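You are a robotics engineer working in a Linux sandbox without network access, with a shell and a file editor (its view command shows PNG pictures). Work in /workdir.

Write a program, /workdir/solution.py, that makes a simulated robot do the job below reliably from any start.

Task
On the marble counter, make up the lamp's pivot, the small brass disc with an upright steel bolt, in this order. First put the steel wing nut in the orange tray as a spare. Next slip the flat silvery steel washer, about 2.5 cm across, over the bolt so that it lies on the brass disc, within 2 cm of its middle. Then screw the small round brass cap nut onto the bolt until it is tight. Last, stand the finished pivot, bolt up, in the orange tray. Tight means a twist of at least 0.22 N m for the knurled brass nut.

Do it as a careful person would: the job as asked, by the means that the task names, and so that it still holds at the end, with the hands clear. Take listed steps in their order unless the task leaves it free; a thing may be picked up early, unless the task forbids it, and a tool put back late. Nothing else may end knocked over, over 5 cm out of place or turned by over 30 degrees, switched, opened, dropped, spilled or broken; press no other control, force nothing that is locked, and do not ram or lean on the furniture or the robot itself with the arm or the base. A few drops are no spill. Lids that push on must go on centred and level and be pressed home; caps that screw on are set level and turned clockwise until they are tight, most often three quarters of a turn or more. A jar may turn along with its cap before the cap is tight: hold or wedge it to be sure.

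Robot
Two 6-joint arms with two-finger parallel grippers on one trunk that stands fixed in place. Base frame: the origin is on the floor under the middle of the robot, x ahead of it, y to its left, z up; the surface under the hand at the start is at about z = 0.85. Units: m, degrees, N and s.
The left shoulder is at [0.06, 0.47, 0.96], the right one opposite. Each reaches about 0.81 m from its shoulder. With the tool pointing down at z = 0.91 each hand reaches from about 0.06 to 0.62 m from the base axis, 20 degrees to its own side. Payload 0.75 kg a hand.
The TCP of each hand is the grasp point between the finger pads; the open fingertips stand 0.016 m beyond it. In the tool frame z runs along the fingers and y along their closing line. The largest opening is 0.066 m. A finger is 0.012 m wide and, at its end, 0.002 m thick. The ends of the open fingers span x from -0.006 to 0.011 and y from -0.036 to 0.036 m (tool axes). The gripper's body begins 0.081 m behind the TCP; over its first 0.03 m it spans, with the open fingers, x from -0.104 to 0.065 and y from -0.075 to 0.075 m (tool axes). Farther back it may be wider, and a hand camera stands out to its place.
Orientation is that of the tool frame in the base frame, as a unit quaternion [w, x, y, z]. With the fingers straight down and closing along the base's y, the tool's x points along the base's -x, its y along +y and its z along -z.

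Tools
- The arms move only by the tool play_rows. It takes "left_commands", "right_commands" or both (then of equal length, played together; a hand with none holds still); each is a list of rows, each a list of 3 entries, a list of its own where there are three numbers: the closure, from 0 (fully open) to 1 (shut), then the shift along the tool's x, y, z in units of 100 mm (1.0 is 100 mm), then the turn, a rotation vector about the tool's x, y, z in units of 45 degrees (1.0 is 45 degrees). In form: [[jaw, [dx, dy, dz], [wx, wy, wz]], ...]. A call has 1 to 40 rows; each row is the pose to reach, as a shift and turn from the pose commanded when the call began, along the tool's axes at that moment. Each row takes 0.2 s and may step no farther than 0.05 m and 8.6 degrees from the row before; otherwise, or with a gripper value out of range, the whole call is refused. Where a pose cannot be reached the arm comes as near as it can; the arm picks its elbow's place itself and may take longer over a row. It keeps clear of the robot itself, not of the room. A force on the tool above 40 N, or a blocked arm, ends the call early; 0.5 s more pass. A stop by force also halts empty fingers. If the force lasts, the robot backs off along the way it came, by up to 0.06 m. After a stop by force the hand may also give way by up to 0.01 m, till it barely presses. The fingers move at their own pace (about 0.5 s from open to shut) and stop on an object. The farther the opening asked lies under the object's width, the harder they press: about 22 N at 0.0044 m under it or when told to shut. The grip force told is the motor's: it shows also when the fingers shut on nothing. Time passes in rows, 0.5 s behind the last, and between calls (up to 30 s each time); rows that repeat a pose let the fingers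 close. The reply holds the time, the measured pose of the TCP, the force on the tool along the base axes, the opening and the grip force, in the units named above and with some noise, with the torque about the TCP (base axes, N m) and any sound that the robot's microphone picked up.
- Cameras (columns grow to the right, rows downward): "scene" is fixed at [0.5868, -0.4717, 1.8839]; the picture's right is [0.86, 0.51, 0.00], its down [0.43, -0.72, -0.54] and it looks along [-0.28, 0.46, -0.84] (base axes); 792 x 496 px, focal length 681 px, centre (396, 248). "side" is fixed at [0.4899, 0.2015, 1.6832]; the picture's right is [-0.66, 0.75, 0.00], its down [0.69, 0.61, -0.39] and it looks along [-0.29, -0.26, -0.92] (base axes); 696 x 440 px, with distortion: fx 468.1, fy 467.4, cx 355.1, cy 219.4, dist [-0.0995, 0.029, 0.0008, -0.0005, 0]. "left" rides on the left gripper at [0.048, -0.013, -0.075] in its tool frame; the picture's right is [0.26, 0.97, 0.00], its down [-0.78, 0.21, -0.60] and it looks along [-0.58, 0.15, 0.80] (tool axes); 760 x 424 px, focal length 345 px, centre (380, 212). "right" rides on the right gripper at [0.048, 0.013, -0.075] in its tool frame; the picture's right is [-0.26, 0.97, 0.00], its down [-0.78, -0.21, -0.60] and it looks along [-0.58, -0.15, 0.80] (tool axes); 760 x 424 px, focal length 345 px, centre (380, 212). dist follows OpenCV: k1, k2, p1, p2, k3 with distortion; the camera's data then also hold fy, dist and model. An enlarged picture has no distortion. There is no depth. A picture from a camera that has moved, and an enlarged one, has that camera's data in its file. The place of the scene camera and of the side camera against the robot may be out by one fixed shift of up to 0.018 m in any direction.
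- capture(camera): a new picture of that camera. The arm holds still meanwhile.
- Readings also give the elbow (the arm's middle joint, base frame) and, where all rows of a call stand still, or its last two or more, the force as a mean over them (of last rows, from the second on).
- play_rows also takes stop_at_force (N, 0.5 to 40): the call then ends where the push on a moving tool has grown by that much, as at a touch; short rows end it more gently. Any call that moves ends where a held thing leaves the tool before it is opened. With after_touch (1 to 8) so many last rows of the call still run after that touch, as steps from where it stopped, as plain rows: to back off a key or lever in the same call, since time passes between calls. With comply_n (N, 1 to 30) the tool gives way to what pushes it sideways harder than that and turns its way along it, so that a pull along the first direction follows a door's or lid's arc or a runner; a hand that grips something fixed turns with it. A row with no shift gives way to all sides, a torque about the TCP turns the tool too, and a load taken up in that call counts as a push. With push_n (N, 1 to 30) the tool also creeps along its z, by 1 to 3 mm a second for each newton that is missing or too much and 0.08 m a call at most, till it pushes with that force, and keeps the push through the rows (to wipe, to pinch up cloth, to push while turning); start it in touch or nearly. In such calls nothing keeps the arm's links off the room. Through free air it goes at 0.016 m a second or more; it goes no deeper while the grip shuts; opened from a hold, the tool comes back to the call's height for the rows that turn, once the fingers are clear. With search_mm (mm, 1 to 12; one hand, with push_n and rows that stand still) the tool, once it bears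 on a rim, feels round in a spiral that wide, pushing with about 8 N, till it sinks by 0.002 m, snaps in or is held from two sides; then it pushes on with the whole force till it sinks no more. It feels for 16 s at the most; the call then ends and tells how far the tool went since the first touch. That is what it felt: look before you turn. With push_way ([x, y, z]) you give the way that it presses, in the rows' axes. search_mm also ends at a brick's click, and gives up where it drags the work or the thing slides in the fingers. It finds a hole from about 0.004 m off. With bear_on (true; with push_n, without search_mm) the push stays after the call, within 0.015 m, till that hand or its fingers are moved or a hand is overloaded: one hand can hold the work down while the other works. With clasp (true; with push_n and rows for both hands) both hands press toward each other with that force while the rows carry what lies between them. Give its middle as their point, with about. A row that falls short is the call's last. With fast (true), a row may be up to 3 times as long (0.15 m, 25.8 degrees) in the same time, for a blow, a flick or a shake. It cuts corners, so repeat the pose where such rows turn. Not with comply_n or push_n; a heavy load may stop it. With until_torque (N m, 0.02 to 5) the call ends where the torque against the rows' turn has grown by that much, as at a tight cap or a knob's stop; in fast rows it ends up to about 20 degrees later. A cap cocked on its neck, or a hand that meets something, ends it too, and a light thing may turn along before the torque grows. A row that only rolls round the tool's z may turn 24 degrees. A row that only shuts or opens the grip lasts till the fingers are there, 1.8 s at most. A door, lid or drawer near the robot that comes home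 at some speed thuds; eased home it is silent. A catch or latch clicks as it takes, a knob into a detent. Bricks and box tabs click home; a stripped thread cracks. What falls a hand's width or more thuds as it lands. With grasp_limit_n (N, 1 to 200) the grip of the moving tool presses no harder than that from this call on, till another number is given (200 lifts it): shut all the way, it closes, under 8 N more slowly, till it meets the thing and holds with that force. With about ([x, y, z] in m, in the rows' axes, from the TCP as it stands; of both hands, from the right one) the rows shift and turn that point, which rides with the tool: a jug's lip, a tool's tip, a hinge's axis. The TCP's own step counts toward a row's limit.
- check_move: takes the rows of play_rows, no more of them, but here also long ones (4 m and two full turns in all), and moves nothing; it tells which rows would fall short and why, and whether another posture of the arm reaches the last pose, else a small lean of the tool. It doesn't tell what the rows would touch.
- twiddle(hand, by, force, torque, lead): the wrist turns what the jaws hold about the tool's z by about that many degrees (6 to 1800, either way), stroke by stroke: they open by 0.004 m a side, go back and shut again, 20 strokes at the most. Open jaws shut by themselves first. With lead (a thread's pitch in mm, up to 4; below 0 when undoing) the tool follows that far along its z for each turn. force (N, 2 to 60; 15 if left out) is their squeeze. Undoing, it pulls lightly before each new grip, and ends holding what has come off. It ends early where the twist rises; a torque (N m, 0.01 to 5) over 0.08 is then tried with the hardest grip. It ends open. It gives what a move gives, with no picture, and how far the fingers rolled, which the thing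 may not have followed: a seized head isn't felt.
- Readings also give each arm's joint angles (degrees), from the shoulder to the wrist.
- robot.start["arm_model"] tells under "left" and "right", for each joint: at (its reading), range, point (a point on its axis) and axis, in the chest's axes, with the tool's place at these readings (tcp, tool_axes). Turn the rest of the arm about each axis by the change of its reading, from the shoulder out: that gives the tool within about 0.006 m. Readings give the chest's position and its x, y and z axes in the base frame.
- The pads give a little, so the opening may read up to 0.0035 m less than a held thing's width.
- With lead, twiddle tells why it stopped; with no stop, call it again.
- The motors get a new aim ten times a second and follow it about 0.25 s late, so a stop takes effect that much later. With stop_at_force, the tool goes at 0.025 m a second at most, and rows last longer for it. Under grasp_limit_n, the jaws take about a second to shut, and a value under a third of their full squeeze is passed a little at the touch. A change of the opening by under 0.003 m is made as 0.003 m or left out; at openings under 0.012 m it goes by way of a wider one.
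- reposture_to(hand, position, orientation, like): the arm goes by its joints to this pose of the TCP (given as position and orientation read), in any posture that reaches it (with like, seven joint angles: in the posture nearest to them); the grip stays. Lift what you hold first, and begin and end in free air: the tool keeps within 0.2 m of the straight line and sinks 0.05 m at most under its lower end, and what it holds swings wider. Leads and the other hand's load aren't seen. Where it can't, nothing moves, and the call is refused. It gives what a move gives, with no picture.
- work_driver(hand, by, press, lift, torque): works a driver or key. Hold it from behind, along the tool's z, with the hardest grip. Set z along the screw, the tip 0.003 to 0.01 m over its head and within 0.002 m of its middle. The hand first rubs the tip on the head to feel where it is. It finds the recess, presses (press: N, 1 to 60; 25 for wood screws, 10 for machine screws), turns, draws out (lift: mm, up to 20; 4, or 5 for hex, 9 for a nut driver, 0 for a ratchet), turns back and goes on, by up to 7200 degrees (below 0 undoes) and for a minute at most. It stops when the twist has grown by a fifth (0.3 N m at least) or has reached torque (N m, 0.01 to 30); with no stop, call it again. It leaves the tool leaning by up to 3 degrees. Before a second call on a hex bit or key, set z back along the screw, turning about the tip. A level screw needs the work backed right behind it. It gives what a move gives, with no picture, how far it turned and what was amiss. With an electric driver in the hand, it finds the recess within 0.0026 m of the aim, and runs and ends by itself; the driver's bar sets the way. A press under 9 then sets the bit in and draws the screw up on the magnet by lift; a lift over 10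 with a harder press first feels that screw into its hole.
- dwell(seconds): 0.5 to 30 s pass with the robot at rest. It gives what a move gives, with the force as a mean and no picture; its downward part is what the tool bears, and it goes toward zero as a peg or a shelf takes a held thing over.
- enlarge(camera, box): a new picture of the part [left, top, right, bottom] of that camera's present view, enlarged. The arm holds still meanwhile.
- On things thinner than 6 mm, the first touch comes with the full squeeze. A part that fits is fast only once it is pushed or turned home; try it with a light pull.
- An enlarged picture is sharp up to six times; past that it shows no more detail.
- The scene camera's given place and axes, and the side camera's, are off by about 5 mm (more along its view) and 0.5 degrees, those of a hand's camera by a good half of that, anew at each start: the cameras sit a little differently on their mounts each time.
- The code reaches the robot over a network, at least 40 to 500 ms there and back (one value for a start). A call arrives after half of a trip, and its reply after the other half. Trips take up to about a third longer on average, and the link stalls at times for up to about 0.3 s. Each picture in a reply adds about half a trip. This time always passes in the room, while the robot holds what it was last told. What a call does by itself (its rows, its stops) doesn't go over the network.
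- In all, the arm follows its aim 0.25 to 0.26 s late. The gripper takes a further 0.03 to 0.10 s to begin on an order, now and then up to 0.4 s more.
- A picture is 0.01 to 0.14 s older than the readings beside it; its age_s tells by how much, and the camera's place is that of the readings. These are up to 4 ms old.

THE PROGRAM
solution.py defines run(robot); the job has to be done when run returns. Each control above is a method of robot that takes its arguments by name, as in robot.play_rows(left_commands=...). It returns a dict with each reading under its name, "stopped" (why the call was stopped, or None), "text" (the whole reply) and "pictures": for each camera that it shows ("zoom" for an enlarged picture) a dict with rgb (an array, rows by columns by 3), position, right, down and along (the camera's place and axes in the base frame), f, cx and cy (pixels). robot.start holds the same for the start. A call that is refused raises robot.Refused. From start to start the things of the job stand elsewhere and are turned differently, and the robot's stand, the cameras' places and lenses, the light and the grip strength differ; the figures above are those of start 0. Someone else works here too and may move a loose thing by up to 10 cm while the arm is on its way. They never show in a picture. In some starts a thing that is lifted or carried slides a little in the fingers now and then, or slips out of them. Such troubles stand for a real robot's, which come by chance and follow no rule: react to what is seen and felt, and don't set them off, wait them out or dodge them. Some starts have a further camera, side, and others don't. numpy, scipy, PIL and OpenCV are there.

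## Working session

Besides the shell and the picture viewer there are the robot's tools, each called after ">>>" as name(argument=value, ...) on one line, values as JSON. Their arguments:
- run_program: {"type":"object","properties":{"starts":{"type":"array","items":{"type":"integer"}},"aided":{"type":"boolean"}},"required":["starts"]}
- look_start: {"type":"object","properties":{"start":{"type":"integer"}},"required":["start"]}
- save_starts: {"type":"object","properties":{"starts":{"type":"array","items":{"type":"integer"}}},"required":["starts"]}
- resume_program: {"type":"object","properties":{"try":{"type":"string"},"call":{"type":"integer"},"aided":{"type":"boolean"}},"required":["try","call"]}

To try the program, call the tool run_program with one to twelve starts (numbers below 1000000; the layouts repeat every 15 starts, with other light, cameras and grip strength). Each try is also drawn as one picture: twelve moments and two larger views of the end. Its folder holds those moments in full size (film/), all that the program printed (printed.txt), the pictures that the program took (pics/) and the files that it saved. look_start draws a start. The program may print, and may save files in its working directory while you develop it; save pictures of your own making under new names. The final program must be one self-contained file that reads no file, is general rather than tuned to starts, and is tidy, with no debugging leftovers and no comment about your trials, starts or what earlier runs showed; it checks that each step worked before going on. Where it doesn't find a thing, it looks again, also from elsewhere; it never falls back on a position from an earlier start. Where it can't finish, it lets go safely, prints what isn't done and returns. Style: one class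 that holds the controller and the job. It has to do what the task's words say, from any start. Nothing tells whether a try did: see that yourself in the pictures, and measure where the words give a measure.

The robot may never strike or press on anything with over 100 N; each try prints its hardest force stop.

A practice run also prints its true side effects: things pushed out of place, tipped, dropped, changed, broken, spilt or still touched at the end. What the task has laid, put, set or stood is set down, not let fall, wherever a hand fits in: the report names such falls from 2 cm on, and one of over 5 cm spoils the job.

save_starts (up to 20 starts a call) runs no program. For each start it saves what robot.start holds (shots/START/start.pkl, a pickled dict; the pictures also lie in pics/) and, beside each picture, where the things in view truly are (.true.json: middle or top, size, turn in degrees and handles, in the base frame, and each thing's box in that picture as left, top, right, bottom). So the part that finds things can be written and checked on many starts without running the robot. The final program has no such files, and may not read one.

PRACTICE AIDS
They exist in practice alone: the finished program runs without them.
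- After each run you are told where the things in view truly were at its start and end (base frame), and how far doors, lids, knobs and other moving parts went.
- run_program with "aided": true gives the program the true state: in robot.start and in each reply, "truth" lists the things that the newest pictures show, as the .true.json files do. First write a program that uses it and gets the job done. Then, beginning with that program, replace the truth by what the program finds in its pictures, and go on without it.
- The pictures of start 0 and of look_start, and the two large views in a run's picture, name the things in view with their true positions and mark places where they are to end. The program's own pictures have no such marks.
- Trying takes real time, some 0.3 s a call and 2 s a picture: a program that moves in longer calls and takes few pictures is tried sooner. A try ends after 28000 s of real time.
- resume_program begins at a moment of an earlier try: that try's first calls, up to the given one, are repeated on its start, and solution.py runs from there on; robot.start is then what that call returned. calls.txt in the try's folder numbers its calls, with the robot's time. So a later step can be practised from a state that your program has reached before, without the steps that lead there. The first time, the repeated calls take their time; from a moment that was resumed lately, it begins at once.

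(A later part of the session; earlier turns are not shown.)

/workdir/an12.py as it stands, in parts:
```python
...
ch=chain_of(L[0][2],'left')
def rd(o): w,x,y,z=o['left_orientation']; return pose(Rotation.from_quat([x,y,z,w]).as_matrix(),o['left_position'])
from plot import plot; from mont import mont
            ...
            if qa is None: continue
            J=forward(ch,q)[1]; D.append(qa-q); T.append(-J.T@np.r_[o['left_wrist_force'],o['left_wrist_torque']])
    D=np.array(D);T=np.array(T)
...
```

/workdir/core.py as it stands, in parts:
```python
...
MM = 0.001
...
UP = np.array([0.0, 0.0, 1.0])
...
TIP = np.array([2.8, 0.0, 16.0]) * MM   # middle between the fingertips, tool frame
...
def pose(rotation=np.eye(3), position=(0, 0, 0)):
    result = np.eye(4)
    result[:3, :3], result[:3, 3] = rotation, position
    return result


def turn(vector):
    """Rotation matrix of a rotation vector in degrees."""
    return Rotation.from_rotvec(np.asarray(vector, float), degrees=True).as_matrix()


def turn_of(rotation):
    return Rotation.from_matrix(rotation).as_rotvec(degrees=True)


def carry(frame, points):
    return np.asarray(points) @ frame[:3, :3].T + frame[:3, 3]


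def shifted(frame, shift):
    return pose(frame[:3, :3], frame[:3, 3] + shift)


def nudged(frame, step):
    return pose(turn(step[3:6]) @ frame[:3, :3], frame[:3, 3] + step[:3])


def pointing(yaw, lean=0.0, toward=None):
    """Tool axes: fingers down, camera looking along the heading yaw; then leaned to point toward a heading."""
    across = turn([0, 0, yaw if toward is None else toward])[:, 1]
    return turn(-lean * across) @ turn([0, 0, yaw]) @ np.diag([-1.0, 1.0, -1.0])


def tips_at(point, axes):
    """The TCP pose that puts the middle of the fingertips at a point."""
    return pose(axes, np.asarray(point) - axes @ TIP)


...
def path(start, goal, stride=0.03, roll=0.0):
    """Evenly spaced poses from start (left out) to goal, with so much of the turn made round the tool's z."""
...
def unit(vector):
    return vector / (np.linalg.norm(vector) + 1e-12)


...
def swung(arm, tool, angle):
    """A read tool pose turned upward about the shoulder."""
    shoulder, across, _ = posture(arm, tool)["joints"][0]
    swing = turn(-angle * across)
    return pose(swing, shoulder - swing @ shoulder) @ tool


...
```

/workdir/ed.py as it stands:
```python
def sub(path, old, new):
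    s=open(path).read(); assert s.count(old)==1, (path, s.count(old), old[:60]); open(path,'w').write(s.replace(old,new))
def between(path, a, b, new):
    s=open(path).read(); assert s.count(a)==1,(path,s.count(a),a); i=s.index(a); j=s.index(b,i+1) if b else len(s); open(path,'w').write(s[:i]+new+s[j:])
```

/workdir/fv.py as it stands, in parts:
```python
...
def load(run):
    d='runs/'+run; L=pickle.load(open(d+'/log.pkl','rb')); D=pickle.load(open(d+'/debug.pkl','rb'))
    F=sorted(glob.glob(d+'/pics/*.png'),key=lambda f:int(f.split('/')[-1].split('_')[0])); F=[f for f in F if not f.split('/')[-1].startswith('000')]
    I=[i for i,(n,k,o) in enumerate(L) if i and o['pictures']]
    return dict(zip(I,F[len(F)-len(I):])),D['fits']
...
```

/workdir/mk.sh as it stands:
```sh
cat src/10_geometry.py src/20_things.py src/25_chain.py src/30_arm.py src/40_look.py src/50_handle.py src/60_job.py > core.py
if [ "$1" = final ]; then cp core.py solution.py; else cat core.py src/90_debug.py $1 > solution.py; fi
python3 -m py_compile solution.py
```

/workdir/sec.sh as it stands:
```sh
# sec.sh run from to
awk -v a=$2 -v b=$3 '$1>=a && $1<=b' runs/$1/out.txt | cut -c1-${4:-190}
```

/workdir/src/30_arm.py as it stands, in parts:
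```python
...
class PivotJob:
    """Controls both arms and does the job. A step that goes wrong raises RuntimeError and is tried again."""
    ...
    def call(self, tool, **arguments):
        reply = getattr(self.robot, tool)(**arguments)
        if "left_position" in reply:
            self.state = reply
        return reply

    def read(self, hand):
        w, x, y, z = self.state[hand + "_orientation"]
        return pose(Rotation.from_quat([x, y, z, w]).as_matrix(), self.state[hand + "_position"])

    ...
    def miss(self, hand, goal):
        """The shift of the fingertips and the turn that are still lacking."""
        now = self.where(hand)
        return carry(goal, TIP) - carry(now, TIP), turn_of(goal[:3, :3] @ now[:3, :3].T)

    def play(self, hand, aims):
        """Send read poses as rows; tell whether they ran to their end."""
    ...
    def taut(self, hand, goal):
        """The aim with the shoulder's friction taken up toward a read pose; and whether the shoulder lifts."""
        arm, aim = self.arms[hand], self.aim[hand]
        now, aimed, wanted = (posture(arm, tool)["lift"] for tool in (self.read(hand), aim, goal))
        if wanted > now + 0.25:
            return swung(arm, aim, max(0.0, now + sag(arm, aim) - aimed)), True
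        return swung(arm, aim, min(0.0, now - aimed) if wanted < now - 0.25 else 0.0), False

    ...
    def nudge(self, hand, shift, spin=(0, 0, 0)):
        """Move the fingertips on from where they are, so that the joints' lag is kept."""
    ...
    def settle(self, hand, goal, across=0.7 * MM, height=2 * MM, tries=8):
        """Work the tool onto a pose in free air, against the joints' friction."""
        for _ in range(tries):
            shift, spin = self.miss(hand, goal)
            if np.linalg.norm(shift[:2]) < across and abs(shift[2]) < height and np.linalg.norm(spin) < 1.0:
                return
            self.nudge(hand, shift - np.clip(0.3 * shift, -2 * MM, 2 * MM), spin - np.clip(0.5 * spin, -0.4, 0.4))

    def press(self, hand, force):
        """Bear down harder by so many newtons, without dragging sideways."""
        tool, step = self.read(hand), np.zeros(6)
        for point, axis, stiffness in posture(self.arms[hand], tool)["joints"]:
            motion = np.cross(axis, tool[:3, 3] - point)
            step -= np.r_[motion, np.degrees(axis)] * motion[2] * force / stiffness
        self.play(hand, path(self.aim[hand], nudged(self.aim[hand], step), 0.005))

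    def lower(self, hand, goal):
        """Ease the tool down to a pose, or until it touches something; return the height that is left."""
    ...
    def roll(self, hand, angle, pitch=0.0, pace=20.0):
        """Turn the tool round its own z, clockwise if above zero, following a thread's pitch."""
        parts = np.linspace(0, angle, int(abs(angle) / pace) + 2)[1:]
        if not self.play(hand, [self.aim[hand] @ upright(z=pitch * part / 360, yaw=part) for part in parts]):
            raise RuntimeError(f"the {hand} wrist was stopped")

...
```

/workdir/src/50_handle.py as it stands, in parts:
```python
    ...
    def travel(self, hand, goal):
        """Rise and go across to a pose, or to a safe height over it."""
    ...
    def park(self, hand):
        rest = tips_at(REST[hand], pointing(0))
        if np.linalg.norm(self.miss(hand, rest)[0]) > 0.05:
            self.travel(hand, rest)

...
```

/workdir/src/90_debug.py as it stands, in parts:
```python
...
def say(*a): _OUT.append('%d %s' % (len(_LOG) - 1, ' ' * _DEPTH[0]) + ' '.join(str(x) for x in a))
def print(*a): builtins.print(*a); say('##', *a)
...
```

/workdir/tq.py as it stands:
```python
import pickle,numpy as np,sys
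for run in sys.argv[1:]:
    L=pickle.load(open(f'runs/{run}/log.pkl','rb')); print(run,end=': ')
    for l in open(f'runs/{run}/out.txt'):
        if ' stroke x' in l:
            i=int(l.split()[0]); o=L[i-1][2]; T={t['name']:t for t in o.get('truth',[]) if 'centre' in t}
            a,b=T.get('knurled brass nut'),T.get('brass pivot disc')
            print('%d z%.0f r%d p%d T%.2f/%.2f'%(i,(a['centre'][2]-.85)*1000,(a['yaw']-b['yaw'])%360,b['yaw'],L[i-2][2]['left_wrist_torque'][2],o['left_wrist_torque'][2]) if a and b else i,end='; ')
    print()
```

```bash
cd /workdir; grep -h '## Tr\|!!' runs/018_start7/out.txt | head -5 | cut -c1-250; n=$(grep '## Trouble' runs/018_start7/out.txt | head -1 | cut -d' ' -f1); sh sec.sh 018_start7 $((n-85)) $n 180; echo; n=$(grep '## Trouble' runs/018_start13/out.txt | head -1 | cut -d' ' -f1); sh sec.sh 018_start13 $((n-55)) $n 180
```

```text
113   !! play_rows stopped in row 1 (left hand): the force on the tool passed its limit at 40 N (the readings are from after the stop); the commanded pose is now the measured one
435  !! play_rows stopped in row 5 (left hand): the held thing left the tool; the commanded pose is now the measured one
438 ## Trouble: the pivot has slipped from the fingers.
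562 ## Trouble: the pivot is nowhere to be seen.
667 ## Trouble: the pivot is nowhere to be seen.
354   sight x1 pivot q0.70/0.85 at(352.9 169.3) moved(-0.2 0.2) piv@(352 168 30) t0 y144 cap@(352 168 59) t0 y52
355   settle x1 miss(-0.4 0.3 -2.6) L tips(352.8 169.5 58.6) z(0.2 -0.3) r-0 lag(-1 -1 -6) F(2 -1 6) w44.0
358   sight x1 pivot q0.66/1.00 at(353.0 169.1) moved(0.1 -0.2) piv@(352 168 30) t0 y144 cap@(352 168 59) t0 y52
366   settle x8 miss(-0.1 -0.7 0.8) L tips(352.6 170.4 49.2) z(-0.1 0.3) r-0 lag(2 -3 2) F(-4 6 -2) w44.0
370   lower x4 miss(-1.2 1.2 -0.6) L tips(353.6 168.5 44.6) z(0.5 -0.4) r-0 lag(-2 1 -4) F(4 -3 5) w44.0 
371   set_opening x1 L tips(353.5 168.6 44.2) z(0.5 -0.4) r-0 lag(-2 1 -4) F(6 -6 9) w26.2 grip29
374  travel x3 L tips(391.9 195.3 113.1) z(-17.5 -37.5) r5 lag(-0 0 -4) F(1 -1 4) w26.2 piv@(388 187 103) t42 y171
377  sight_hold x1 q0.86/0.78 hold(3.6 0.3 62.6) up(-1.4 0.0) piv@(388 187 103) t42 y171
379  settle x2 miss(-0.7 -0.2 0.4) L tips(393.7 196.8 111.0) z(-16.7 -37.8) r6 lag(-2 -1 12) F(17 -6 -2) w26.2
383  travel x4 R tips(345.7 99.3 103.9) z(19.3 39.5) r2 lag(1 5 5) F(-7 -15 -0) w66.0 
386  settle x1 miss(-0.5 0.1 -2.3) R tips(357.4 123.8 84.6) z(18.9 40.6) r2 lag(-0 2 4) F(-8 -18 -0) w66.0
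390  settle x2 miss(0.5 0.3 1.5) R tips(369.5 149.7 53.5) z(18.9 40.5) r2 lag(-0 2 6) F(-11 -22 -1) w66.0
397  settle x5 miss(2.1 -1.4 2.7) R tips(377.7 171.0 31.9) z(19.0 40.7) r2 lag(2 2 31) F(10 25 -2) w66.0
400  sight_hold x1 q0.83/0.78 hold(3.2 0.2 63.0) up(-2.2 0.0) piv@(387 187 104) t43 y172
406  settle x4 miss(0.3 0.2 1.5) L tips(385.1 184.4 95.8) z(-15.6 -38.2) r7 lag(-2 -2 -2) F(4 -1 3) w26.2
409  sight_hold x1 q0.83/0.78 hold(3.4 0.4 62.3) up(-3.2 0.0) piv@(380 174 85) t42 y173
417  settle x6 miss(0.1 0.2 -0.4) L tips(380.3 178.9 94.6) z(-14.7 -38.4) r6 lag(0 -1 11) F(10 -4 -4) w26.2
419  settle x2 miss(-0.2 0.1 -1.4) L tips(377.8 173.5 89.1) z(-14.2 -38.9) r7 lag(-1 -1 -5) F(3 0 4) w26.2
423  settle x4 miss(0.9 0.0 0.9) L tips(380.7 181.4 78.6) z(-15.1 -38.3) r9 lag(3 1 -1) F(-15 4 -3) w26.2
424  set_opening x1 R tips(379.1 170.8 40.2) z(19.2 41.4) r2 lag(1 2 23) F(-1 -4 0) w63.3 grip29
435  !! play_rows stopped in row 5 (left hand): the held thing left the tool; the commanded pose is now the measured one
436  set_opening x1 R tips(373.2 172.6 38.2) z(18.6 41.4) r2 lag(7 1 25) F(4 10 1) w66.0 grip0
438  settle x2 miss(-0.3 -1.4 0.1) L tips(377.9 175.0 87.6) z(-14.9 -38.6) r8 lag(1 -2 10) F(8 -2 -6) w0.0
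438 ## Trouble: the pivot has slipped from the fingers.
438 > clear_hands  t1156

195  travel x4 L tips(341.4 124.9 79.8) z(0.5 -0.3) r-4 lag(0 -3 -3) F(-10 14 -3) w26.2 cap@(343 127 89) t1 y-91
201  sight_hold x1 q0.53/0.47 hold(-0.6 0.2 18.0) up(-0.0 0.0) cap@(345 123 88) t1 y65
202  sight x1 pivot q0.70/0.97 at(342.7 121.3) moved(-0.2 0.3) piv@(344 124 30) t0 y-32
205  settle x3 miss(0.5 0.5 0.3) L tips(343.6 117.7 70.8) z(-0.2 0.1) r-162 lag(-1 -0 -5) F(1 -0 5) w26.2
208  sight_hold x1 q0.56/0.43 hold(-0.4 0.5 17.6) up(-0.0 0.0) cap@(344 123 79) t0 y67
209  sight x1 pivot q0.72/0.93 at(342.7 121.2) moved(0.0 -0.1) piv@(344 124 30) t0 y-32
217  settle x8 miss(-0.8 -0.2 1.2) L tips(345.1 118.6 64.4) z(-0.1 0.2) r-162 lag(-0 -0 2) F(-1 2 -1) w26.2
224  press x1 -4 L tips(345.5 117.4 59.8) z(0.6 -0.9) r-162 lag(-2 1 -5) F(6 -7 12) w26.2
224  lower x7 miss(-1.2 1.0 -2.2) L tips(345.5 117.4 59.8) z(0.6 -0.9) r-162 lag(-2 1 -5) F(6 -7 12) w26.2 cap@(346 122 69) t1 y67
225  press x1 6 L tips(345.7 117.0 59.3) z(0.7 -0.9) r-162 lag(-4 2 -12) F(8 -10 16) w26.2
228  press x1 -6 L tips(349.7 120.3 57.8) z(0.9 -1.0) r158 lag(-4 -1 -5) F(-4 7 3) w26.2
228  stroke x4 cap@(350 124 69) t5 y110 piv@(344 118 30) t0 y-41
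231  settle x3 miss(0.6 0.7 -1.0) L tips(349.1 119.6 66.8) z(1.0 -0.9) r158 lag(-0 -3 15) F(7 -8 -3) w26.2
242  lower x9 miss(0.8 0.2 -0.7) L tips(348.9 120.1 58.4) z(1.3 -1.5) r158 lag(0 1 -5) F(-0 0 6) w26.2 cap@(349 124 70) t4 y110
243  set_opening x1 L tips(348.8 120.1 57.7) z(1.2 -1.4) r158 lag(0 1 -4) F(-4 5 4) w44.2 grip0
243 ## Done: start the cap nut on the bolt.
243 > run_nut_down  t535
243  > find pivot t535
247  sight x1 pivot q0.80/0.95 at(341.7 116.4) moved(-1.0 -4.8) piv@(343 120 30) t0 y-41 cap@(392 144 12) t134 y157
248  nut_height RAISED q-0.05/1.00
248 ## Trouble: the cap nut does not show on the bolt.
248 > clear_hands  t544
```

```bash
cd /workdir && cat > two.py <<'EOF'
import pickle,numpy as np,sys
np.set_printoptions(precision=1,suppress=True,linewidth=220)
run,a,b=sys.argv[1],int(sys.argv[2]),int(sys.argv[3]); step=int(sys.argv[4]) if len(sys.argv)>4 else 1
L=pickle.load(open(f'runs/{run}/log.pkl','rb'))
f=lambda v,d=0:'('+' '.join('%.*f'%(d,x) for x in v)+')'
for i in range(a,b+1,step):
    n,k,o=L[i]; T={t['name']:t for t in o.get('truth',[]) if 'centre' in t}; c=T.get('knurled brass nut')
    print(i,n[:4],'L' if 'left_commands' in k else 'R' if 'right_commands' in k else '-',*['%s%s F%s w%.1f'%(h[0],f((np.array(o[h+'_position'])-[0,0,.85])*1000,1),f(o[h+'_wrist_force']),o[h+'_width']*1000) for h in('left','right')],c and f((np.array(c['centre'])-[0,0,.85])*1000)+' t%d'%c['tilt'])
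EOF
python3 two.py 018_start7 392 398; python3 two.py 018_start7 402 422 4; python3 two.py 018_start7 423 436; sh sec.sh 018_start7 100 116 170; grep -h -B0 'lower x.*cap@' runs/01[78]*/out.txt | awk '{print $4,$5,$6,$(NF-4),$(NF-3),$(NF-2)}' | head -0
```

```text
423 play L l(386.1 191.1 89.6) F(-15 4 -3) w26.2 r(366.7 165.7 47.0) F(4 8 -2) w66.0 (383 189 89) t42
424 play R l(386.5 191.2 89.7) F(-4 1 1) w26.2 r(366.8 165.6 47.3) F(-1 -4 0) w63.3 (383 189 89) t42
425 play L l(387.0 191.0 90.0) F(-8 1 1) w26.1 r(366.6 165.6 47.5) F(-1 -2 -0) w63.3 (383 189 89) t42
426 play L l(387.4 190.5 90.5) F(-2 -0 2) w26.1 r(366.3 165.8 47.6) F(-1 -3 1) w63.3 (383 190 89) t43
427 play L l(387.9 190.0 90.7) F(4 -3 5) w26.2 r(366.5 165.7 47.7) F(-0 -2 0) w63.3 (383 190 89) t43
428 play L l(388.0 189.6 91.0) F(-2 -1 2) w26.3 r(366.2 165.8 47.6) F(-1 -1 -0) w63.3 (383 190 89) t43
429 play L l(388.0 189.5 91.2) F(-6 -2 -1) w26.7 r(365.3 166.0 47.3) F(-2 -0 -0) w63.3 (382 191 88) t44
430 play L l(388.1 189.6 91.3) F(-5 -0 2) w26.4 r(364.4 166.5 46.9) F(-1 0 -0) w63.3 (382 192 87) t45
431 play L l(388.1 188.7 92.0) F(-4 -0 1) w26.0 r(364.1 166.5 46.7) F(-0 -1 -0) w63.3 (381 193 86) t46
432 play L l(388.1 188.5 92.3) F(-3 -2 2) w25.9 r(363.9 166.6 46.5) F(-1 0 -1) w63.3 (381 193 86) t47
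433 play L l(388.3 187.9 92.5) F(-2 -1 4) w25.3 r(363.7 166.6 46.6) F(-1 0 1) w63.3 (382 194 85) t48
434 play L l(388.3 187.8 92.6) F(1 -2 4) w24.2 r(363.7 166.4 46.2) F(-1 -0 1) w63.3 (382 195 83) t50
435 play L l(389.0 189.8 91.8) F(-4 1 0) w0.0 r(361.2 167.3 45.7) F(5 11 1) w63.0 (381 204 73) t63
436 play R l(389.0 189.8 91.9) F(-3 1 -0) w0.0 r(361.0 167.4 45.4) F(4 10 1) w66.0 (336 218 14) t109
100   settle x2 miss(-0.2 -0.4 -0.5) L tips(288.3 200.1 12.5) z(0.1 -0.1) r-4 lag(-3 1 -5) F(2 -1 8) w37.7
103   sight x1 washer q0.89/1.00 at(288.1 199.8) moved(0.1 0.1) was@(287 198 1) t0 y174
105   settle x2 miss(0.5 -0.3 -0.2) L tips(287.6 200.1 6.2) z(-0.3 0.3) r-4 lag(-2 1 -4) F(-1 2 5) w37.7
112   press x1 -4 L tips(288.3 199.2 -0.8) z(0.3 -0.3) r-3 lag(-2 2 -9) F(-2 0 20) w37.5
112   lower x7 miss(-0.1 0.6 -1.7) L tips(288.3 199.2 -0.8) z(0.3 -0.3) r-3 lag(-2 2 -9) F(-2 0 20) w37.5 
113   !! play_rows stopped in row 1 (left hand): the force on the tool passed its limit at 40 N (the readings are from after the stop); the commanded pose is now the meas
113   set_opening x1 L tips(289.3 199.0 -0.7) z(0.5 -0.4) r-4 lag(0 0 0) F(5 -1 -2) w29.6 grip4
113  > put left pivot t291
116   travel x3 L tips(354.8 167.8 77.6) z(-0.1 -0.1) r1 lag(3 -0 -2) F(-11 10 -2) w22.4 was@(354 167 80) t1 y-179Traceback (most recent call last):
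  File "/workdir/two.py", line 8, in <module>
    print(i,n[:4],'L' if 'left_commands' in k else 'R' if 'right_commands' in k else '-',*['%s%s F%s w%.1f'%(h[0],f((np.array(o[h+'_position'])-[0,0,.85])*1000,1),f(o[h+'_wrist_force']),o[h+'_width']*1000) for h in('left','right')],c and f((np.array(c['centre'])-[0,0,.85])*1000)+' t%d'%c['tilt'])
                                                                                                                              ~^^^^^^^^^^^^^^^
KeyError: 'left_position'
Traceback (most recent call last):
  File "/workdir/two.py", line 8, in <module>
    print(i,n[:4],'L' if 'left_commands' in k else 'R' if 'right_commands' in k else '-',*['%s%s F%s w%.1f'%(h[0],f((np.array(o[h+'_position'])-[0,0,.85])*1000,1),f(o[h+'_wrist_force']),o[h+'_width']*1000) for h in('left','right')],c and f((np.array(c['centre'])-[0,0,.85])*1000)+' t%d'%c['tilt'])
                                                                                                                              ~^^^^^^^^^^^^^^^
KeyError: 'left_position'
awk: cmd. line:1: (FILENAME=- FNR=2) fatal: attempt to access field -3
```

```bash
cd /workdir && sed -i "s/^    print(i,n/    if 'left_position' in o: print(i,n/" two.py; for s in 4 17; do n=$(grep '## Trouble' runs/018_start$s/out.txt | head -1 | cut -d' ' -f1); sh sec.sh 018_start$s $((n-28)) $n 170; echo; done; python3 tq.py 018_start9 018_start25 018_start11 018_start12
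```

```text
477  travel x5 R tips(251.8 -377.9 158.1) z(-0.4 0.8) r-23 lag(-2 -2 2) F(11 6 4) w66.0 
477  ## Twist on the nut (N m): [0.11 0.25 0.31 0.21 0.19 0.21 0.38 0.42 0.45 0.4  0.32 0.16 0.24]
477  > clear_hands  t1272
477   > put left t1272
479    travel x2 L tips(374.0 156.0 78.5) z(-1.7 1.6) r1 lag(1 -2 -3) F(-7 8 0) w24.5 piv@(365 162 62) t6 y-156
482    sight_hold x1 q0.85/0.70 hold(4.7 0.6 60.6) up(-1.6 0.0) piv@(365 161 62) t6 y-156
485    settle x3 miss(-0.1 -0.2 0.2) L tips(375.1 154.3 53.5) z(1.1 -1.2) r0 lag(-1 1 12) F(15 -15 -1) w24.5
488    sight_hold x1 q0.81/0.70 hold(4.9 0.7 60.5) up(-2.8 0.0) piv@(368 161 38) t9 y-156
495    settle x7 miss(0.2 0.3 -1.5) L tips(374.2 154.2 50.0) z(2.5 -2.4) r0 lag(-2 1 -4) F(4 -3 4) w24.3
498    press x1 -4 L tips(375.1 154.0 47.9) z(2.5 -2.4) r1 lag(-1 0 -4) F(-4 3 3) w24.3
498    lower x3 miss(-0.6 0.6 -3.4) L tips(375.1 154.0 47.9) z(2.5 -2.4) r1 lag(-1 0 -4) F(-4 3 3) w24.3 piv@(366 162 32) t4 y-156
499    set_opening x1 L tips(374.8 153.8 47.8) z(2.4 -2.4) r1 lag(-1 0 -4) F(4 -5 2) w44.2 grip0
501    travel x2 L tips(373.4 155.1 99.1) z(2.3 -2.2) r1 lag(-1 1 12) F(8 -9 -3) w44.2 
505    sight x2 pivot q0.75/0.63 at(368.5 160.7) moved(0.5 -0.3) piv@(366 162 30) t0 y-157 cap@(366 162 58) t0 y75
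505 ## Trouble: the pivot is not where it was expected.
505 > clear_hands  t1345
505 > run_nut_down  t1345
505  > find pivot t1345

479    travel x3 L tips(464.2 127.0 71.1) z(1.3 -1.7) r5 lag(-0 -1 -0) F(-20 18 -6) w26.1 piv@(464 131 54) t8 y-9
482    sight_hold x1 q0.85/0.63 hold(2.6 0.0 61.1) up(-5.9 0.0) piv@(465 131 55) t8 y-9
484    settle x2 miss(0.3 -0.9 0.8) L tips(461.3 129.3 53.1) z(4.1 -3.8) r5 lag(1 -2 19) F(18 -14 -1) w26.1
487    sight_hold x1 q0.80/0.65 hold(2.4 0.2 61.6) up(-5.8 -0.0) piv@(463 130 38) t13 y-10
495    settle x8 miss(-0.1 -0.7 -2.6) L tips(461.4 129.0 51.9) z(4.3 -4.2) r5 lag(1 1 -2) F(-6 5 1) w26.0
499    press x1 -4 L tips(463.2 127.1 50.7) z(4.8 -4.7) r5 lag(-0 1 -4) F(-5 4 2) w25.9
499    lower x4 miss(-1.8 1.3 -5.4) L tips(463.2 127.1 50.7) z(4.8 -4.7) r5 lag(-0 1 -4) F(-5 4 2) w25.9 piv@(464 128 35) t10 y-10
500    set_opening x1 L tips(463.1 127.1 50.6) z(4.8 -4.7) r5 lag(-0 1 -4) F(5 -5 3) w43.9 grip0
502    travel x2 L tips(458.5 130.8 99.6) z(4.5 -4.6) r5 lag(0 1 16) F(20 -18 4) w43.9 
506    sight x2 pivot q0.63/0.63 at(459.2 131.7) moved(-0.7 0.5) piv@(462 130 30) t0 y-10 cap@(462 130 58) t0 y75
506 ## Trouble: the pivot is not where it was expected.
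506 > clear_hands  t1306
506 > run_nut_down  t1306
506  > find pivot t1306

018_start9: 227 z66 r110 p-11 T0.02/0.02; 269 z65 r150 p-14 T0.09/0.06; 281 z63 r202 p-22 T0.04/0.02; 293 z62 r254 p-33 T0.05/0.07; 317 z61 r297 p-35 T0.11/0.04; 329 z60 r343 p-38 T0.10/0.02; 494 z59 r89 p-104 T0.18/0.20; 506 z59 r89 p-51 T0.16/0.19; 518 z59 r89 p3 T0.22/0.21; 
018_start25: 249 z66 r154 p-41 T0.04/0.08; 277 z65 r195 p-42 T0.07/0.05; 289 z63 r243 p-44 T0.04/0.06; 301 z62 r289 p-52 T0.06/0.06; 325 z61 r8 p-91 T0.07/0.03; 337 z60 r75 p-116 T0.03/0.02; 496 z59 r131 p-131 T0.20/0.20; 
018_start11: 235 z66 r98 p4 T0.01/0.05; 271 z65 r154 p-14 T0.05/0.05; 283 z64 r215 p-37 T0.02/0.09; 307 z62 r280 p-57 T0.09/0.01; 319 z61 r319 p-57 T0.12/0.10; 343 z60 r10 p-58 T0.06/0.06; 355 z59 r72 p-80 T0.16/0.19; 367 z59 r72 p-24 T0.11/0.16; 
018_start12: 234 z66 r351 p114 T0.06/0.04; 266 z65 r30 p112 T0.00/0.06; 278 z63 r76 p108 T0.08/0.08; 290 z62 r121 p104 T0.05/0.03; 315 z61 r162 p102 T0.03/0.01; 327 z60 r207 p100 T0.01/-0.02; 339 z59 r323 p26 T0.13/0.14; 351 z59 r321 p70 T0.17/0.14; 
```

```bash
cd /workdir && for s in 4 7 9 11 12 14 17 21 25; do echo -n "$s: "; grep nut_height runs/018_start$s/out.txt | awk '{printf "%s ", $NF}'; grep -o 'grip[0-9]*' runs/018_start$s/out.txt | sort | tail -1; done; python3 - <<'EOF'
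import glob,re
for f in sorted(glob.glob('runs/01[78]*/out.txt')):
    L=open(f).read().split('\n'); i=next(k for k,l in enumerate(L) if ' stroke x' in l)
    lo=[l for l in L[:i] if ' lower x' in l][-1]; pv=[l for l in L[:i] if 'sight x1 pivot' in l][-1]
    g=lambda p,s:[float(x) for x in re.search(p+r'\(([^)]*)\)',s).group(1).split()]
    c,p=g('cap@',lo),g('piv@',pv); print(f[5:16],'miss',g('miss',lo),'true',[c[0]-p[0],c[1]-p[1],c[2]],'after',g('cap@',L[i])[2],'piv moved',[a-b for a,b in zip(g('piv@',L[i]),p)][:2])
EOF
```

```text
4: 57.1 55.7 53.7 52.9 51.6 51.9 49.5 49.6 48.5 50.5 grip32
7: 56.7 55.0 55.5 52.4 51.2 50.0 48.5 50.1 grip4
9: 56.9 55.5 53.4 53.1 50.3 50.3 51.5 49.5 48.2 49.3 grip23
11: 56.4 55.5 53.3 53.0 51.4 50.1 49.0 48.9 grip31
12: 57.0 55.1 54.3 52.9 51.3 49.9 49.2 49.3 grip28
14: 55.5 55.7 53.9 52.7 51.7 48.9 49.1 grip34
17: 56.4 54.0 53.5 52.1 51.2 49.2 48.7 48.6 47.4 48.0 grip30
21: 57.6 55.9 54.2 53.2 51.7 50.6 49.0 48.7 grip29
25: 56.6 55.3 53.4 51.5 50.2 50.5 48.6 48.9 grip26
017_start0/ miss [-0.1, -0.1, -0.7] true [1.0, -1.0, 68.0] after 66.0 piv moved [-1.0, -1.0]
017_start1/ miss [-1.6, 0.6, -2.7] true [2.0, 0.0, 67.0] after 66.0 piv moved [1.0, 2.0]
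017_start10 miss [-0.5, 0.8, -1.0] true [1.0, -2.0, 67.0] after 66.0 piv moved [1.0, 0.0]
017_start2/ miss [-0.8, 1.6, -2.3] true [2.0, -3.0, 69.0] after 67.0 piv moved [1.0, 0.0]
017_start3/ miss [-1.4, 1.2, -1.1] true [2.0, -2.0, 67.0] after 66.0 piv moved [2.0, -2.0]
017_start5/ miss [-1.6, 0.6, -2.0] true [2.0, -2.0, 69.0] after 67.0 piv moved [0.0, 0.0]
017_start6/ miss [-0.6, 0.9, -0.6] true [1.0, -2.0, 67.0] after 66.0 piv moved [1.0, -1.0]
017_start8/ miss [-1.4, 1.5, -3.3] true [1.0, -2.0, 69.0] after 66.0 piv moved [-1.0, 0.0]
018_start11 miss [-0.8, 0.7, -0.3] true [1.0, -2.0, 67.0] after 66.0 piv moved [0.0, 1.0]
018_start12 miss [-0.2, -0.1, -0.6] true [0.0, -1.0, 68.0] after 66.0 piv moved [0.0, 0.0]
018_start13 miss [-1.2, 1.0, -2.2] true [2.0, -2.0, 69.0] after 69.0 piv moved [0.0, -6.0]
018_start14 miss [-2.0, 1.2, -2.4] true [2.0, -2.0, 69.0] after 66.0 piv moved [-2.0, -2.0]
018_start17 miss [0.2, -0.3, -0.1] true [0.0, 0.0, 68.0] after 66.0 piv moved [-1.0, 1.0]
018_start21 miss [-1.8, 1.5, -2.9] true [2.0, -2.0, 69.0] after 69.0 piv moved [8.0, -4.0]
018_start25 miss [0.6, -0.2, -0.5] true [1.0, 0.0, 68.0] after 66.0 piv moved [1.0, 0.0]
018_start4/ miss [-0.8, 1.2, -1.8] true [2.0, -2.0, 69.0] after 66.0 piv moved [0.0, 0.0]
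018_start7/ miss [0.2, 0.2, -0.4] true [1.0, -1.0, 68.0] after 66.0 piv moved [0.0, 0.0]
018_start9/ miss [-0.4, 1.2, -1.6] true [0.0, -1.0, 67.0] after 66.0 piv moved [0.0, 0.0]
```

```bash
cd /workdir && cat > low.py <<'EOF'
import glob,re,pickle,sys
from core import *
for f in sorted(glob.glob('runs/%s/out.txt'%sys.argv[1])):
    L=open(f).read().split('\n'); i=next((k for k,l in enumerate(L) if ' stroke x' in l),None)
    if i is None: continue
    lo=[l for l in L[:i] if ' lower x' in l][-1]; n=int(lo.split()[0]); c=int(lo.split()[2][1:]); G=pickle.load(open(f.replace('out.txt','log.pkl'),'rb'))
    m=np.array([float(x) for x in re.search(r'miss\(([^)]*)\)',lo).group(1).split()])
    def tip(o): w,x,y,z=o['left_orientation']; return carry(pose(Rotation.from_quat([x,y,z,w]).as_matrix(),o['left_position']),TIP)*1000
    e=tip(G[n][2])+m; u=unit((e-[60,470,0])*[1,1,0])
    print(f[9:16],' '.join('%.1f/%.1f/%d'%((tip(G[k][2])-e)@u,(tip(G[k][2])-e)[2],G[k][2]['left_wrist_force'][2]) for k in range(n-c,n+1)))
EOF
python3 low.py '018*'
```

```text
start11 0.2/6.3/1 1.1/4.3/3 0.6/1.4/4 0.8/1.1/3 1.0/0.3/8
start12 0.6/7.9/0 2.2/7.8/5 0.9/4.5/4 -0.1/1.0/6 -0.1/0.8/8 0.1/0.6/10
start13 0.4/6.8/-1 0.2/6.0/3 0.7/4.5/4 0.7/2.7/8 1.1/2.4/13 1.4/2.3/8 1.4/2.2/13 1.5/2.2/12
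start14 -0.7/6.5/-4 -0.5/6.6/2 0.8/4.9/2 2.0/3.5/6 2.1/2.5/13 2.3/2.3/16 2.3/2.3/15 2.3/2.4/9
start17 -1.1/7.2/-3 -0.2/7.8/-2 1.1/7.7/0 1.6/4.2/4 1.6/2.0/7 1.6/1.9/10 1.6/1.9/8 1.4/1.9/5 -0.3/0.1/7
start21 -0.0/7.0/-3 0.9/7.2/2 1.9/4.8/4 1.6/3.1/8 2.0/2.9/13 2.2/2.9/14 2.3/2.9/12
start25 -1.6/5.7/-5 -0.7/6.6/-2 0.4/6.7/-1 3.0/6.5/5 1.5/2.6/1 1.2/2.5/5 -0.7/2.5/-5 -1.2/2.4/4 -0.6/0.5/-3
start4/ 0.3/7.2/1 1.0/6.9/4 1.2/4.8/5 0.7/2.1/7 1.0/2.0/11 1.0/2.0/13 1.4/1.8/16 1.4/1.8/9
start7/ -0.1/7.0/2 1.0/6.8/4 1.6/5.3/5 -0.4/0.9/4 0.0/0.4/7
start9/ -0.6/10.4/-1 2.4/10.3/3 1.6/8.9/5 0.7/6.8/5 0.3/2.7/1 0.3/1.4/10 0.5/1.4/13 0.8/1.3/15 1.0/1.4/15 1.1/1.5/14 1.2/1.6/14
```

```bash
cd /workdir && python3 - <<'EOF'
from ed import *
A='src/30_arm.py'
between(A,'    def nudge(','    def settle(','''    def nudge(self, hand, shift, spin=(0, 0, 0), dip=0.0):
        """Move the fingertips on from where they are, keeping the joints' lag; then dip by the shoulder alone."""
        arm, read = self.arms[hand], self.read(hand)
        lever = read[:3, :3] @ TIP
        step = np.r_[shift + lever - turn(spin) @ lever, spin]
        angle = -np.degrees(dip / np.linalg.norm((read[:3, 3] - arm[0])[:2]))
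        start, _ = self.taut(hand, swung(arm, nudged(read, step), angle))
        aims = path(start, swung(arm, nudged(start, step), angle), 0.01)
        if not self.play(hand, [start] + aims + aims[-1:]):
            raise RuntimeError(f"the {hand} hand was stopped")

''')
between(A,'    def lower(','    def roll(','''    def lower(self, hand, goal):
        """Ease the tool down to a pose, or until it touches something; return the height that is left.

        The shoulder leads and the other joints follow only as far as it has gone, so a stall does not drag."""
        stalled = sunk = 0.0
        for _ in range(60):
            shift, spin = self.miss(hand, goal)
            if shift[2] > -0.7 * MM:
                break
            drop = min(2.5 * MM, 0.3 * MM - shift[2])
            self.nudge(hand, np.r_[0.7 * shift[:2], -sunk], 0.3 * spin, drop - sunk)
            sunk = self.miss(hand, goal)[0][2] - shift[2]
            stalled = stalled + drop if sunk < 0.25 * drop else 0.0
            push = self.state[hand + "_wrist_force"][2]
            if stalled > np.interp(push, [7, 14], [11 * MM, 0]):
                self.press(hand, min(-3, 8 - push))
                break
        return -self.miss(hand, goal)[0][2]

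''')
EOF
cat > exp_low.py <<'EOF'
def prepare(robot): return PivotJob(robot)
def experiment(j):
    h='left'; j.park('right')
    trace=[]; nud=j.nudge
    for x,y,z in ((.34,.12,.06),(.40,.06,.06),(.45,.17,.06),(.3,.2,.06),(.36,.0,.06)):
      for rep in range(3):
        z=.075
        g=tips_at((x+.004*rep,y,z),pointing(-40+rep*70)); j.travel(h,shifted(g,.03*UP)); j.call('dwell',seconds=1.0)
        j.settle(h,shifted(g,.013*UP),1.2*MM); j.call('dwell',seconds=1.0); j.settle(h,shifted(g,.008*UP),.4*MM)
        u=unit((g[:3,3]-j.arms[h][0])*[1,1,0]); tr=[]
        def rec(): m=-j.miss(h,g)[0]*1000; tr.append('%.1f/%.1f'%(m@u,m[2]))
        rec(); j.nudge=lambda *a:(nud(*a),rec()); j.lower(h,g); del j.nudge
        say('TR',' '.join(tr))
EOF
sh mk.sh exp_low.py
```

```text
(no output)
```

>>> run_program(starts=[13,21], aided=true)

```text
start 13: the program ran to its end; ended at 372 s after 256 calls; force stops 0; side effects: none; picture: runs/019_start13/film.png
truly, at the start (base frame, m): wing nut middle [0.27, 0.162, 0.86], turned 109.0 degrees; orange sponge dish middle [0.38, -0.039, 0.861], turned -94.0 degrees; washer middle [0.265, 0.094, 0.851], turned 12.0 degrees; brass pivot disc middle [0.344, 0.123, 0.88], turned -33.0 degrees; orange sponge dish top [0.38, -0.039, 0.853], turned -94.0 degrees; knurled brass nut middle [0.33, 0.25, 0.859], turned -90.0 degrees; lamp arm middle [0.483, 0.388, 0.882], turned -172.0 degrees; plywood offcut middle [0.303, -0.252, 0.856], turned -90.0 degrees; lamp arm middle [0.473, 0.468, 0.882], turned -166.0 degrees; two-pin lamp plug middle [0.599, 0.306, 0.857], turned -90.0 degrees; crumpled clear wrapper middle [0.6, 0.133, 0.854]; brass hub cover middle [0.652, 0.412, 0.913], turned -172.0 degrees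; long brown board middle [0.681, 0.3, 0.877], turned -75.0 degrees; wood block middle [0.666, 0.063, 0.861], turned -90.0 degrees
truly, at the end (base frame, m): wing nut middle [0.27, 0.162, 0.86], turned 109.0 degrees; orange sponge dish middle [0.38, -0.039, 0.861], turned -94.0 degrees; washer middle [0.265, 0.094, 0.851], turned 12.0 degrees; brass pivot disc middle [0.406, 0.079, 0.88], turned -36.0 degrees; orange sponge dish top [0.38, -0.039, 0.853], turned -94.0 degrees; plywood offcut middle [0.303, -0.252, 0.856], turned -90.0 degrees; knurled brass nut middle [0.33, 0.25, 0.859], turned -90.0 degrees; crumpled clear wrapper middle [0.6, 0.133, 0.854]; wood block middle [0.666, 0.063, 0.861], turned -90.0 degrees; two-pin lamp plug middle [0.599, 0.306, 0.857], turned -90.0 degrees; lamp arm middle [0.483, 0.388, 0.882], turned -172.0 degrees; long brown board middle [0.681, 0.3, 0.877], turned -75.0 degrees; pale wood strip middle [0.74, 0.235, 0.884], turned -77.0 degrees

start 21: the program ran to its end; ended at 366 s after 231 calls; force stops 0; side effects: none; picture: runs/019_start21/film.png
truly, at the start (base frame, m): wing nut middle [0.3, 0.063, 0.86], turned -13.0 degrees; orange sponge dish middle [0.413, -0.071, 0.861], turned 72.0 degrees; washer middle [0.284, 0.168, 0.851], turned 144.0 degrees; brass pivot disc middle [0.369, 0.126, 0.88], turned -94.0 degrees; orange sponge dish top [0.413, -0.071, 0.853], turned 72.0 degrees; knurled brass nut middle [0.33, 0.2, 0.859], turned -90.0 degrees; lamp arm middle [0.483, 0.338, 0.882], turned -172.0 degrees; plywood offcut middle [0.303, -0.302, 0.856], turned -90.0 degrees; lamp arm middle [0.473, 0.418, 0.882], turned -166.0 degrees; two-pin lamp plug middle [0.599, 0.257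, 0.857], turned -90.0 degrees; brass hub cover middle [0.652, 0.362, 0.913], turned -172.0 degrees; crumpled clear wrapper middle [0.6, 0.083, 0.854]; long brown board middle [0.681, 0.25, 0.877], turned -75.0 degrees; white carrier bag middle [0.435, 0.599, 0.877]; wood block middle [0.666, 0.013, 0.861], turned -90.0 degrees
truly, at the end (base frame, m): wing nut middle [0.3, 0.063, 0.86], turned -13.0 degrees; orange sponge dish middle [0.413, -0.071, 0.861], turned 72.0 degrees; washer middle [0.284, 0.168, 0.851], turned 144.0 degrees; brass pivot disc middle [0.369, 0.126, 0.88], turned -94.0 degrees; orange sponge dish top [0.413, -0.071, 0.853], turned 72.0 degrees; plywood offcut middle [0.303, -0.302, 0.856], turned -90.0 degrees; knurled brass nut middle [0.33, 0.2, 0.859], turned -90.0 degrees; crumpled clear wrapper middle [0.6, 0.083, 0.854]; wood block middle [0.666, 0.013, 0.861], turned -90.0 degrees; two-pin lamp plug middle [0.599, 0.257, 0.857], turned -90.0 degrees; lamp arm middle [0.483, 0.338, 0.882], turned -172.0 degrees; long brown board middle [0.681, 0.25, 0.877], turned -75.0 degrees; pale wood strip middle [0.74, 0.185, 0.884], turned -77.0 degrees; lamp arm middle [0.473, 0.418, 0.882], turned -166.0 degrees
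```

```bash
cd /workdir && grep -h TR runs/019*/out.txt | cut -d' ' -f3-
```

```text
0.2/9.8 -0.2/7.6 -0.4/5.8 -0.1/2.9 0.6/0.4
-0.2/10.0 -0.6/5.6 -0.4/4.9 0.7/2.4 2.1/0.8 -0.7/-3.8
-0.4/7.5 -0.2/7.6 1.2/6.8 1.3/5.7 1.0/3.2 -0.1/1.3 0.6/-0.6
0.4/5.9 0.4/5.7 -0.5/1.0 0.3/0.9 0.7/0.1
-0.6/5.4 -0.8/5.2 -0.6/4.1 0.7/1.5 -0.8/-3.2
0.1/8.7 0.4/7.4 0.8/6.9 -0.2/2.0 -0.1/0.2
-0.0/8.0 0.8/7.9 0.5/5.6 0.5/5.3 0.8/3.0 0.9/1.4 0.1/-1.7
-0.0/7.0 0.0/6.9 1.0/6.1 1.0/4.6 -0.0/1.1 -0.4/-2.0
0.6/6.7 0.7/6.7 0.5/6.6 -0.4/4.7 -0.2/2.8 0.8/-0.5
-0.4/6.4 -0.3/6.3 0.0/6.2 0.5/3.2 0.9/1.3 -0.1/-0.7
-0.0/8.1 0.5/7.3 1.5/6.0 1.9/4.0 -0.0/1.2 -0.8/-1.6
0.1/8.4 -0.2/4.6 0.8/3.6 2.1/2.1 0.2/-1.0
-0.2/4.8 -0.1/5.1 0.4/7.3 -1.4/2.3 -1.1/-7.4
0.4/7.2 -0.3/5.2 -1.2/1.9 0.1/4.4 -0.5/0.2
0.2/8.7 -0.2/4.9 -2.0/-0.0
0.1/9.9 -0.4/5.3 0.2/3.3 0.3/1.8 0.3/0.6
0.2/7.6 -0.5/3.2 0.4/1.8 1.0/1.4 -0.2/-1.5
0.2/9.7 -0.0/9.0 -0.7/4.6 0.6/3.6 0.3/1.3 0.1/0.1
-0.5/7.1 -0.5/4.2 0.4/3.7 0.2/1.3 0.1/-0.3
-0.3/7.6 -0.0/6.3 -1.2/2.3 0.2/-0.3
0.7/9.3 -0.1/8.0 -0.7/6.5 -0.7/2.6 -0.0/1.5 1.0/0.9 0.3/-1.3
-1.1/6.0 -0.9/6.0 0.1/5.1 0.4/2.2 1.3/0.1
-0.2/7.2 -0.9/4.9 -1.1/3.8 -1.0/0.0
0.2/7.2 0.4/7.2 1.4/6.8 1.1/3.9 -1.0/-0.1
-0.2/6.7 -0.5/4.7 -0.4/3.3 0.5/1.1 -0.3/-1.2
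-0.6/6.2 -0.7/6.1 -0.5/5.7 -0.6/1.9 1.3/0.4
-0.4/6.9 0.1/6.8 0.1/5.7 1.6/5.1 0.6/2.9 0.6/0.1
0.1/6.2 -0.0/7.3 -0.4/1.0 -0.0/-4.0
-0.0/1.8 -0.9/-3.3
0.1/8.8 0.1/4.1 -0.5/2.2 0.6/1.9 -0.9/-4.5
```

```bash
cd /workdir && python3 - <<'EOF'
import pickle
s=pickle.load(open('shots/0/start.pkl','rb')); print(s['arm_model']['left'])
EOF
cat > an19.py <<'EOF'
import pickle,sys
from core import *
np.set_printoptions(precision=2,suppress=True,linewidth=200)
def rd(o,h): w,x,y,z=o[h+'_orientation']; return pose(Rotation.from_quat([x,y,z,w]).as_matrix(),o[h+'_position'])
def jac(m,q,chest):
    T=np.eye(4); P=[];A=[]
    for p,a,d in zip(m['point'],m['axis'],np.array(q)-m['at']):
        P.append(carry(T,p)); A.append(T[:3,:3]@a); R=turn(np.array(a)*d); T=T@pose(R,p-R@p)
    t=carry(T,m['tcp']); return np.array([np.r_[np.radians(np.cross(a,t-p)),a] for p,a in zip(P,A)]).T
def series(run,h='left'):
    L=pickle.load(open(f'runs/{run}/log.pkl','rb')); s=L[0][2]; m=s['arm_model'][h]; aim=rd(s,h); prev=aim; out=[]; K=[0,1,3,4,5,6]
    for i,(n,k,o) in enumerate(L):
        if h+'_position' not in o: continue
        a0=aim
        if n=='play_rows' and h+'_commands' in k:
            r=k[h+'_commands'][-1]; aim=aim@pose(turn(np.array(r[2])*45),np.array(r[1])/10)
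            if o['stopped']: aim=rd(o,h)
        R=rd(o,h); J=jac(m,o[h+'_joint angles'],0)[:,K]
        d=lambda A,B: np.linalg.solve(J,np.r_[(A-B)[:3,3],turn_of(A[:3,:3]@B[:3,:3].T)])
        out.append((i,n,d(aim,R),d(R,prev),d(aim,a0),np.array(o[h+'_joint angles'])[K])); prev=R
    return out
if __name__=='__main__':
  for run in sys.argv[1:]:
    S=[s for s in series(run) if s[1]=='play_rows']; lag=np.array([s[2] for s in S]); mv=np.array([s[3] for s in S]); small=np.abs(mv).max(1)<4
    for j in range(6):
        print(run,j,end=' ')
        for lo,hi in ((-4,-.6),(-.6,-.25),(-.25,-.1),(-.1,.1),(.1,.25),(.25,.6),(.6,4)):
            m=small&(mv[:,j]>lo)&(mv[:,j]<=hi); print('%5.2f±%.2f(%3d)'%(np.median(lag[m,j]),lag[m,j].std(),m.sum()) if m.any() else ' '*15,end=' ')
        print()
EOF
python3 an19.py 019_start13 019_start21
```

```text
{'at': [39.46, 3.18, 0.0, 80.98, 0.1, 96.5, 39.36], 'range': [[-175.0, 175.0], [-104.0, 70.0], [0.0, 0.0], [2.0, 178.0], [-175.0, 175.0], [-105.0, 126.0], [-175.0, 175.0]], 'point': [[0.06, 0.47, -0.048], [0.06, 0.47, 0.0], [0.06, 0.47, 0.0], [0.1188, 0.4216, 0.2962], [0.2724, 0.2952, 0.3165], [0.3492, 0.232, 0.3267], [0.3482, 0.2326, 0.222]], 'axis': [[0.0, 0.0, -1.0], [0.6355, 0.7721, 0.0], [0.0, 0.0, 0.0], [0.6355, 0.7721, 0.0], [-0.7681, 0.6322, -0.1016], [0.6356, 0.772, -0.0017], [0.01, -0.0061, 0.9999]], 'slides': [False, False, False, False, False, False, False], 'tcp': [0.3473, 0.2332, 0.127], 'tool_axes': [[-1.0, 0.0011, 0.0092], [0.0011, 1.0, 0.0061], [-0.0092, 0.0061, -0.9999]]}
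019_start13 0                 -0.08±0.00(  1) -0.09±0.09(  7) -0.04±0.12(178)  0.05±0.09(  3)                  0.22±0.00(  1) 
019_start13 1 -2.21±0.59(  2) -2.04±0.03(  2) -2.27±0.32(  5)  0.21±1.01(120)  0.33±0.58( 30)  0.45±0.23( 23)  0.68±0.44(  8) 
019_start13 2  0.63±0.77(  8)  0.14±0.56( 14)  0.27±0.55( 11)  0.11±0.44( 66)  0.50±0.39( 21)  0.46±0.37( 32)  0.39±0.39( 38) 
019_start13 3                 -0.10±0.18(  5)  0.07±0.18( 12)  0.04±0.21(152)  0.21±0.16( 13)  0.06±0.15(  8)                 
019_start13 4 -0.26±0.25( 35) -0.27±0.28( 45) -0.27±0.26( 31) -0.13±0.28( 48) -0.06±0.39( 11) -0.21±0.27( 15) -0.33±0.64(  5) 
019_start13 5                 -0.15±0.20( 12) -0.07±0.18( 12)  0.00±0.23(139) -0.05±0.12( 18) -0.11±0.19(  9)                 
019_start21 0                 -0.14±0.03(  2) -0.14±0.08(  9) -0.05±0.14(148)  0.02±0.07(  6)                                 
019_start21 1 -2.74±0.06(  2) -2.33±0.18(  2) -2.01±0.75( 12)  0.10±1.12( 95)  0.38±0.18( 20)  0.32±0.53( 32) -0.18±0.62(  2) 
019_start21 2  1.09±0.50(  4)  0.39±0.68(  9)  0.53±0.52( 10)  0.22±0.53( 52)  0.40±0.44( 22)  0.50±0.51( 34)  0.86±0.52( 34) 
019_start21 3                  0.05±0.07(  6)  0.28±0.10( 14)  0.16±0.22(115)  0.21±0.16( 21)  0.20±0.15(  9)                 
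019_start21 4 -0.46±0.36( 37) -0.24±0.43( 40) -0.32±0.33( 21) -0.05±0.36( 45) -0.08±0.34( 15) -0.61±0.37(  5) -0.42±0.11(  2) 
019_start21 5 -0.03±0.00(  1) -0.04±0.20(  9)  0.03±0.29( 17)  0.08±0.23(105)  0.13±0.15( 17) -0.10±0.19( 15) -0.05±0.00(  1) 
```

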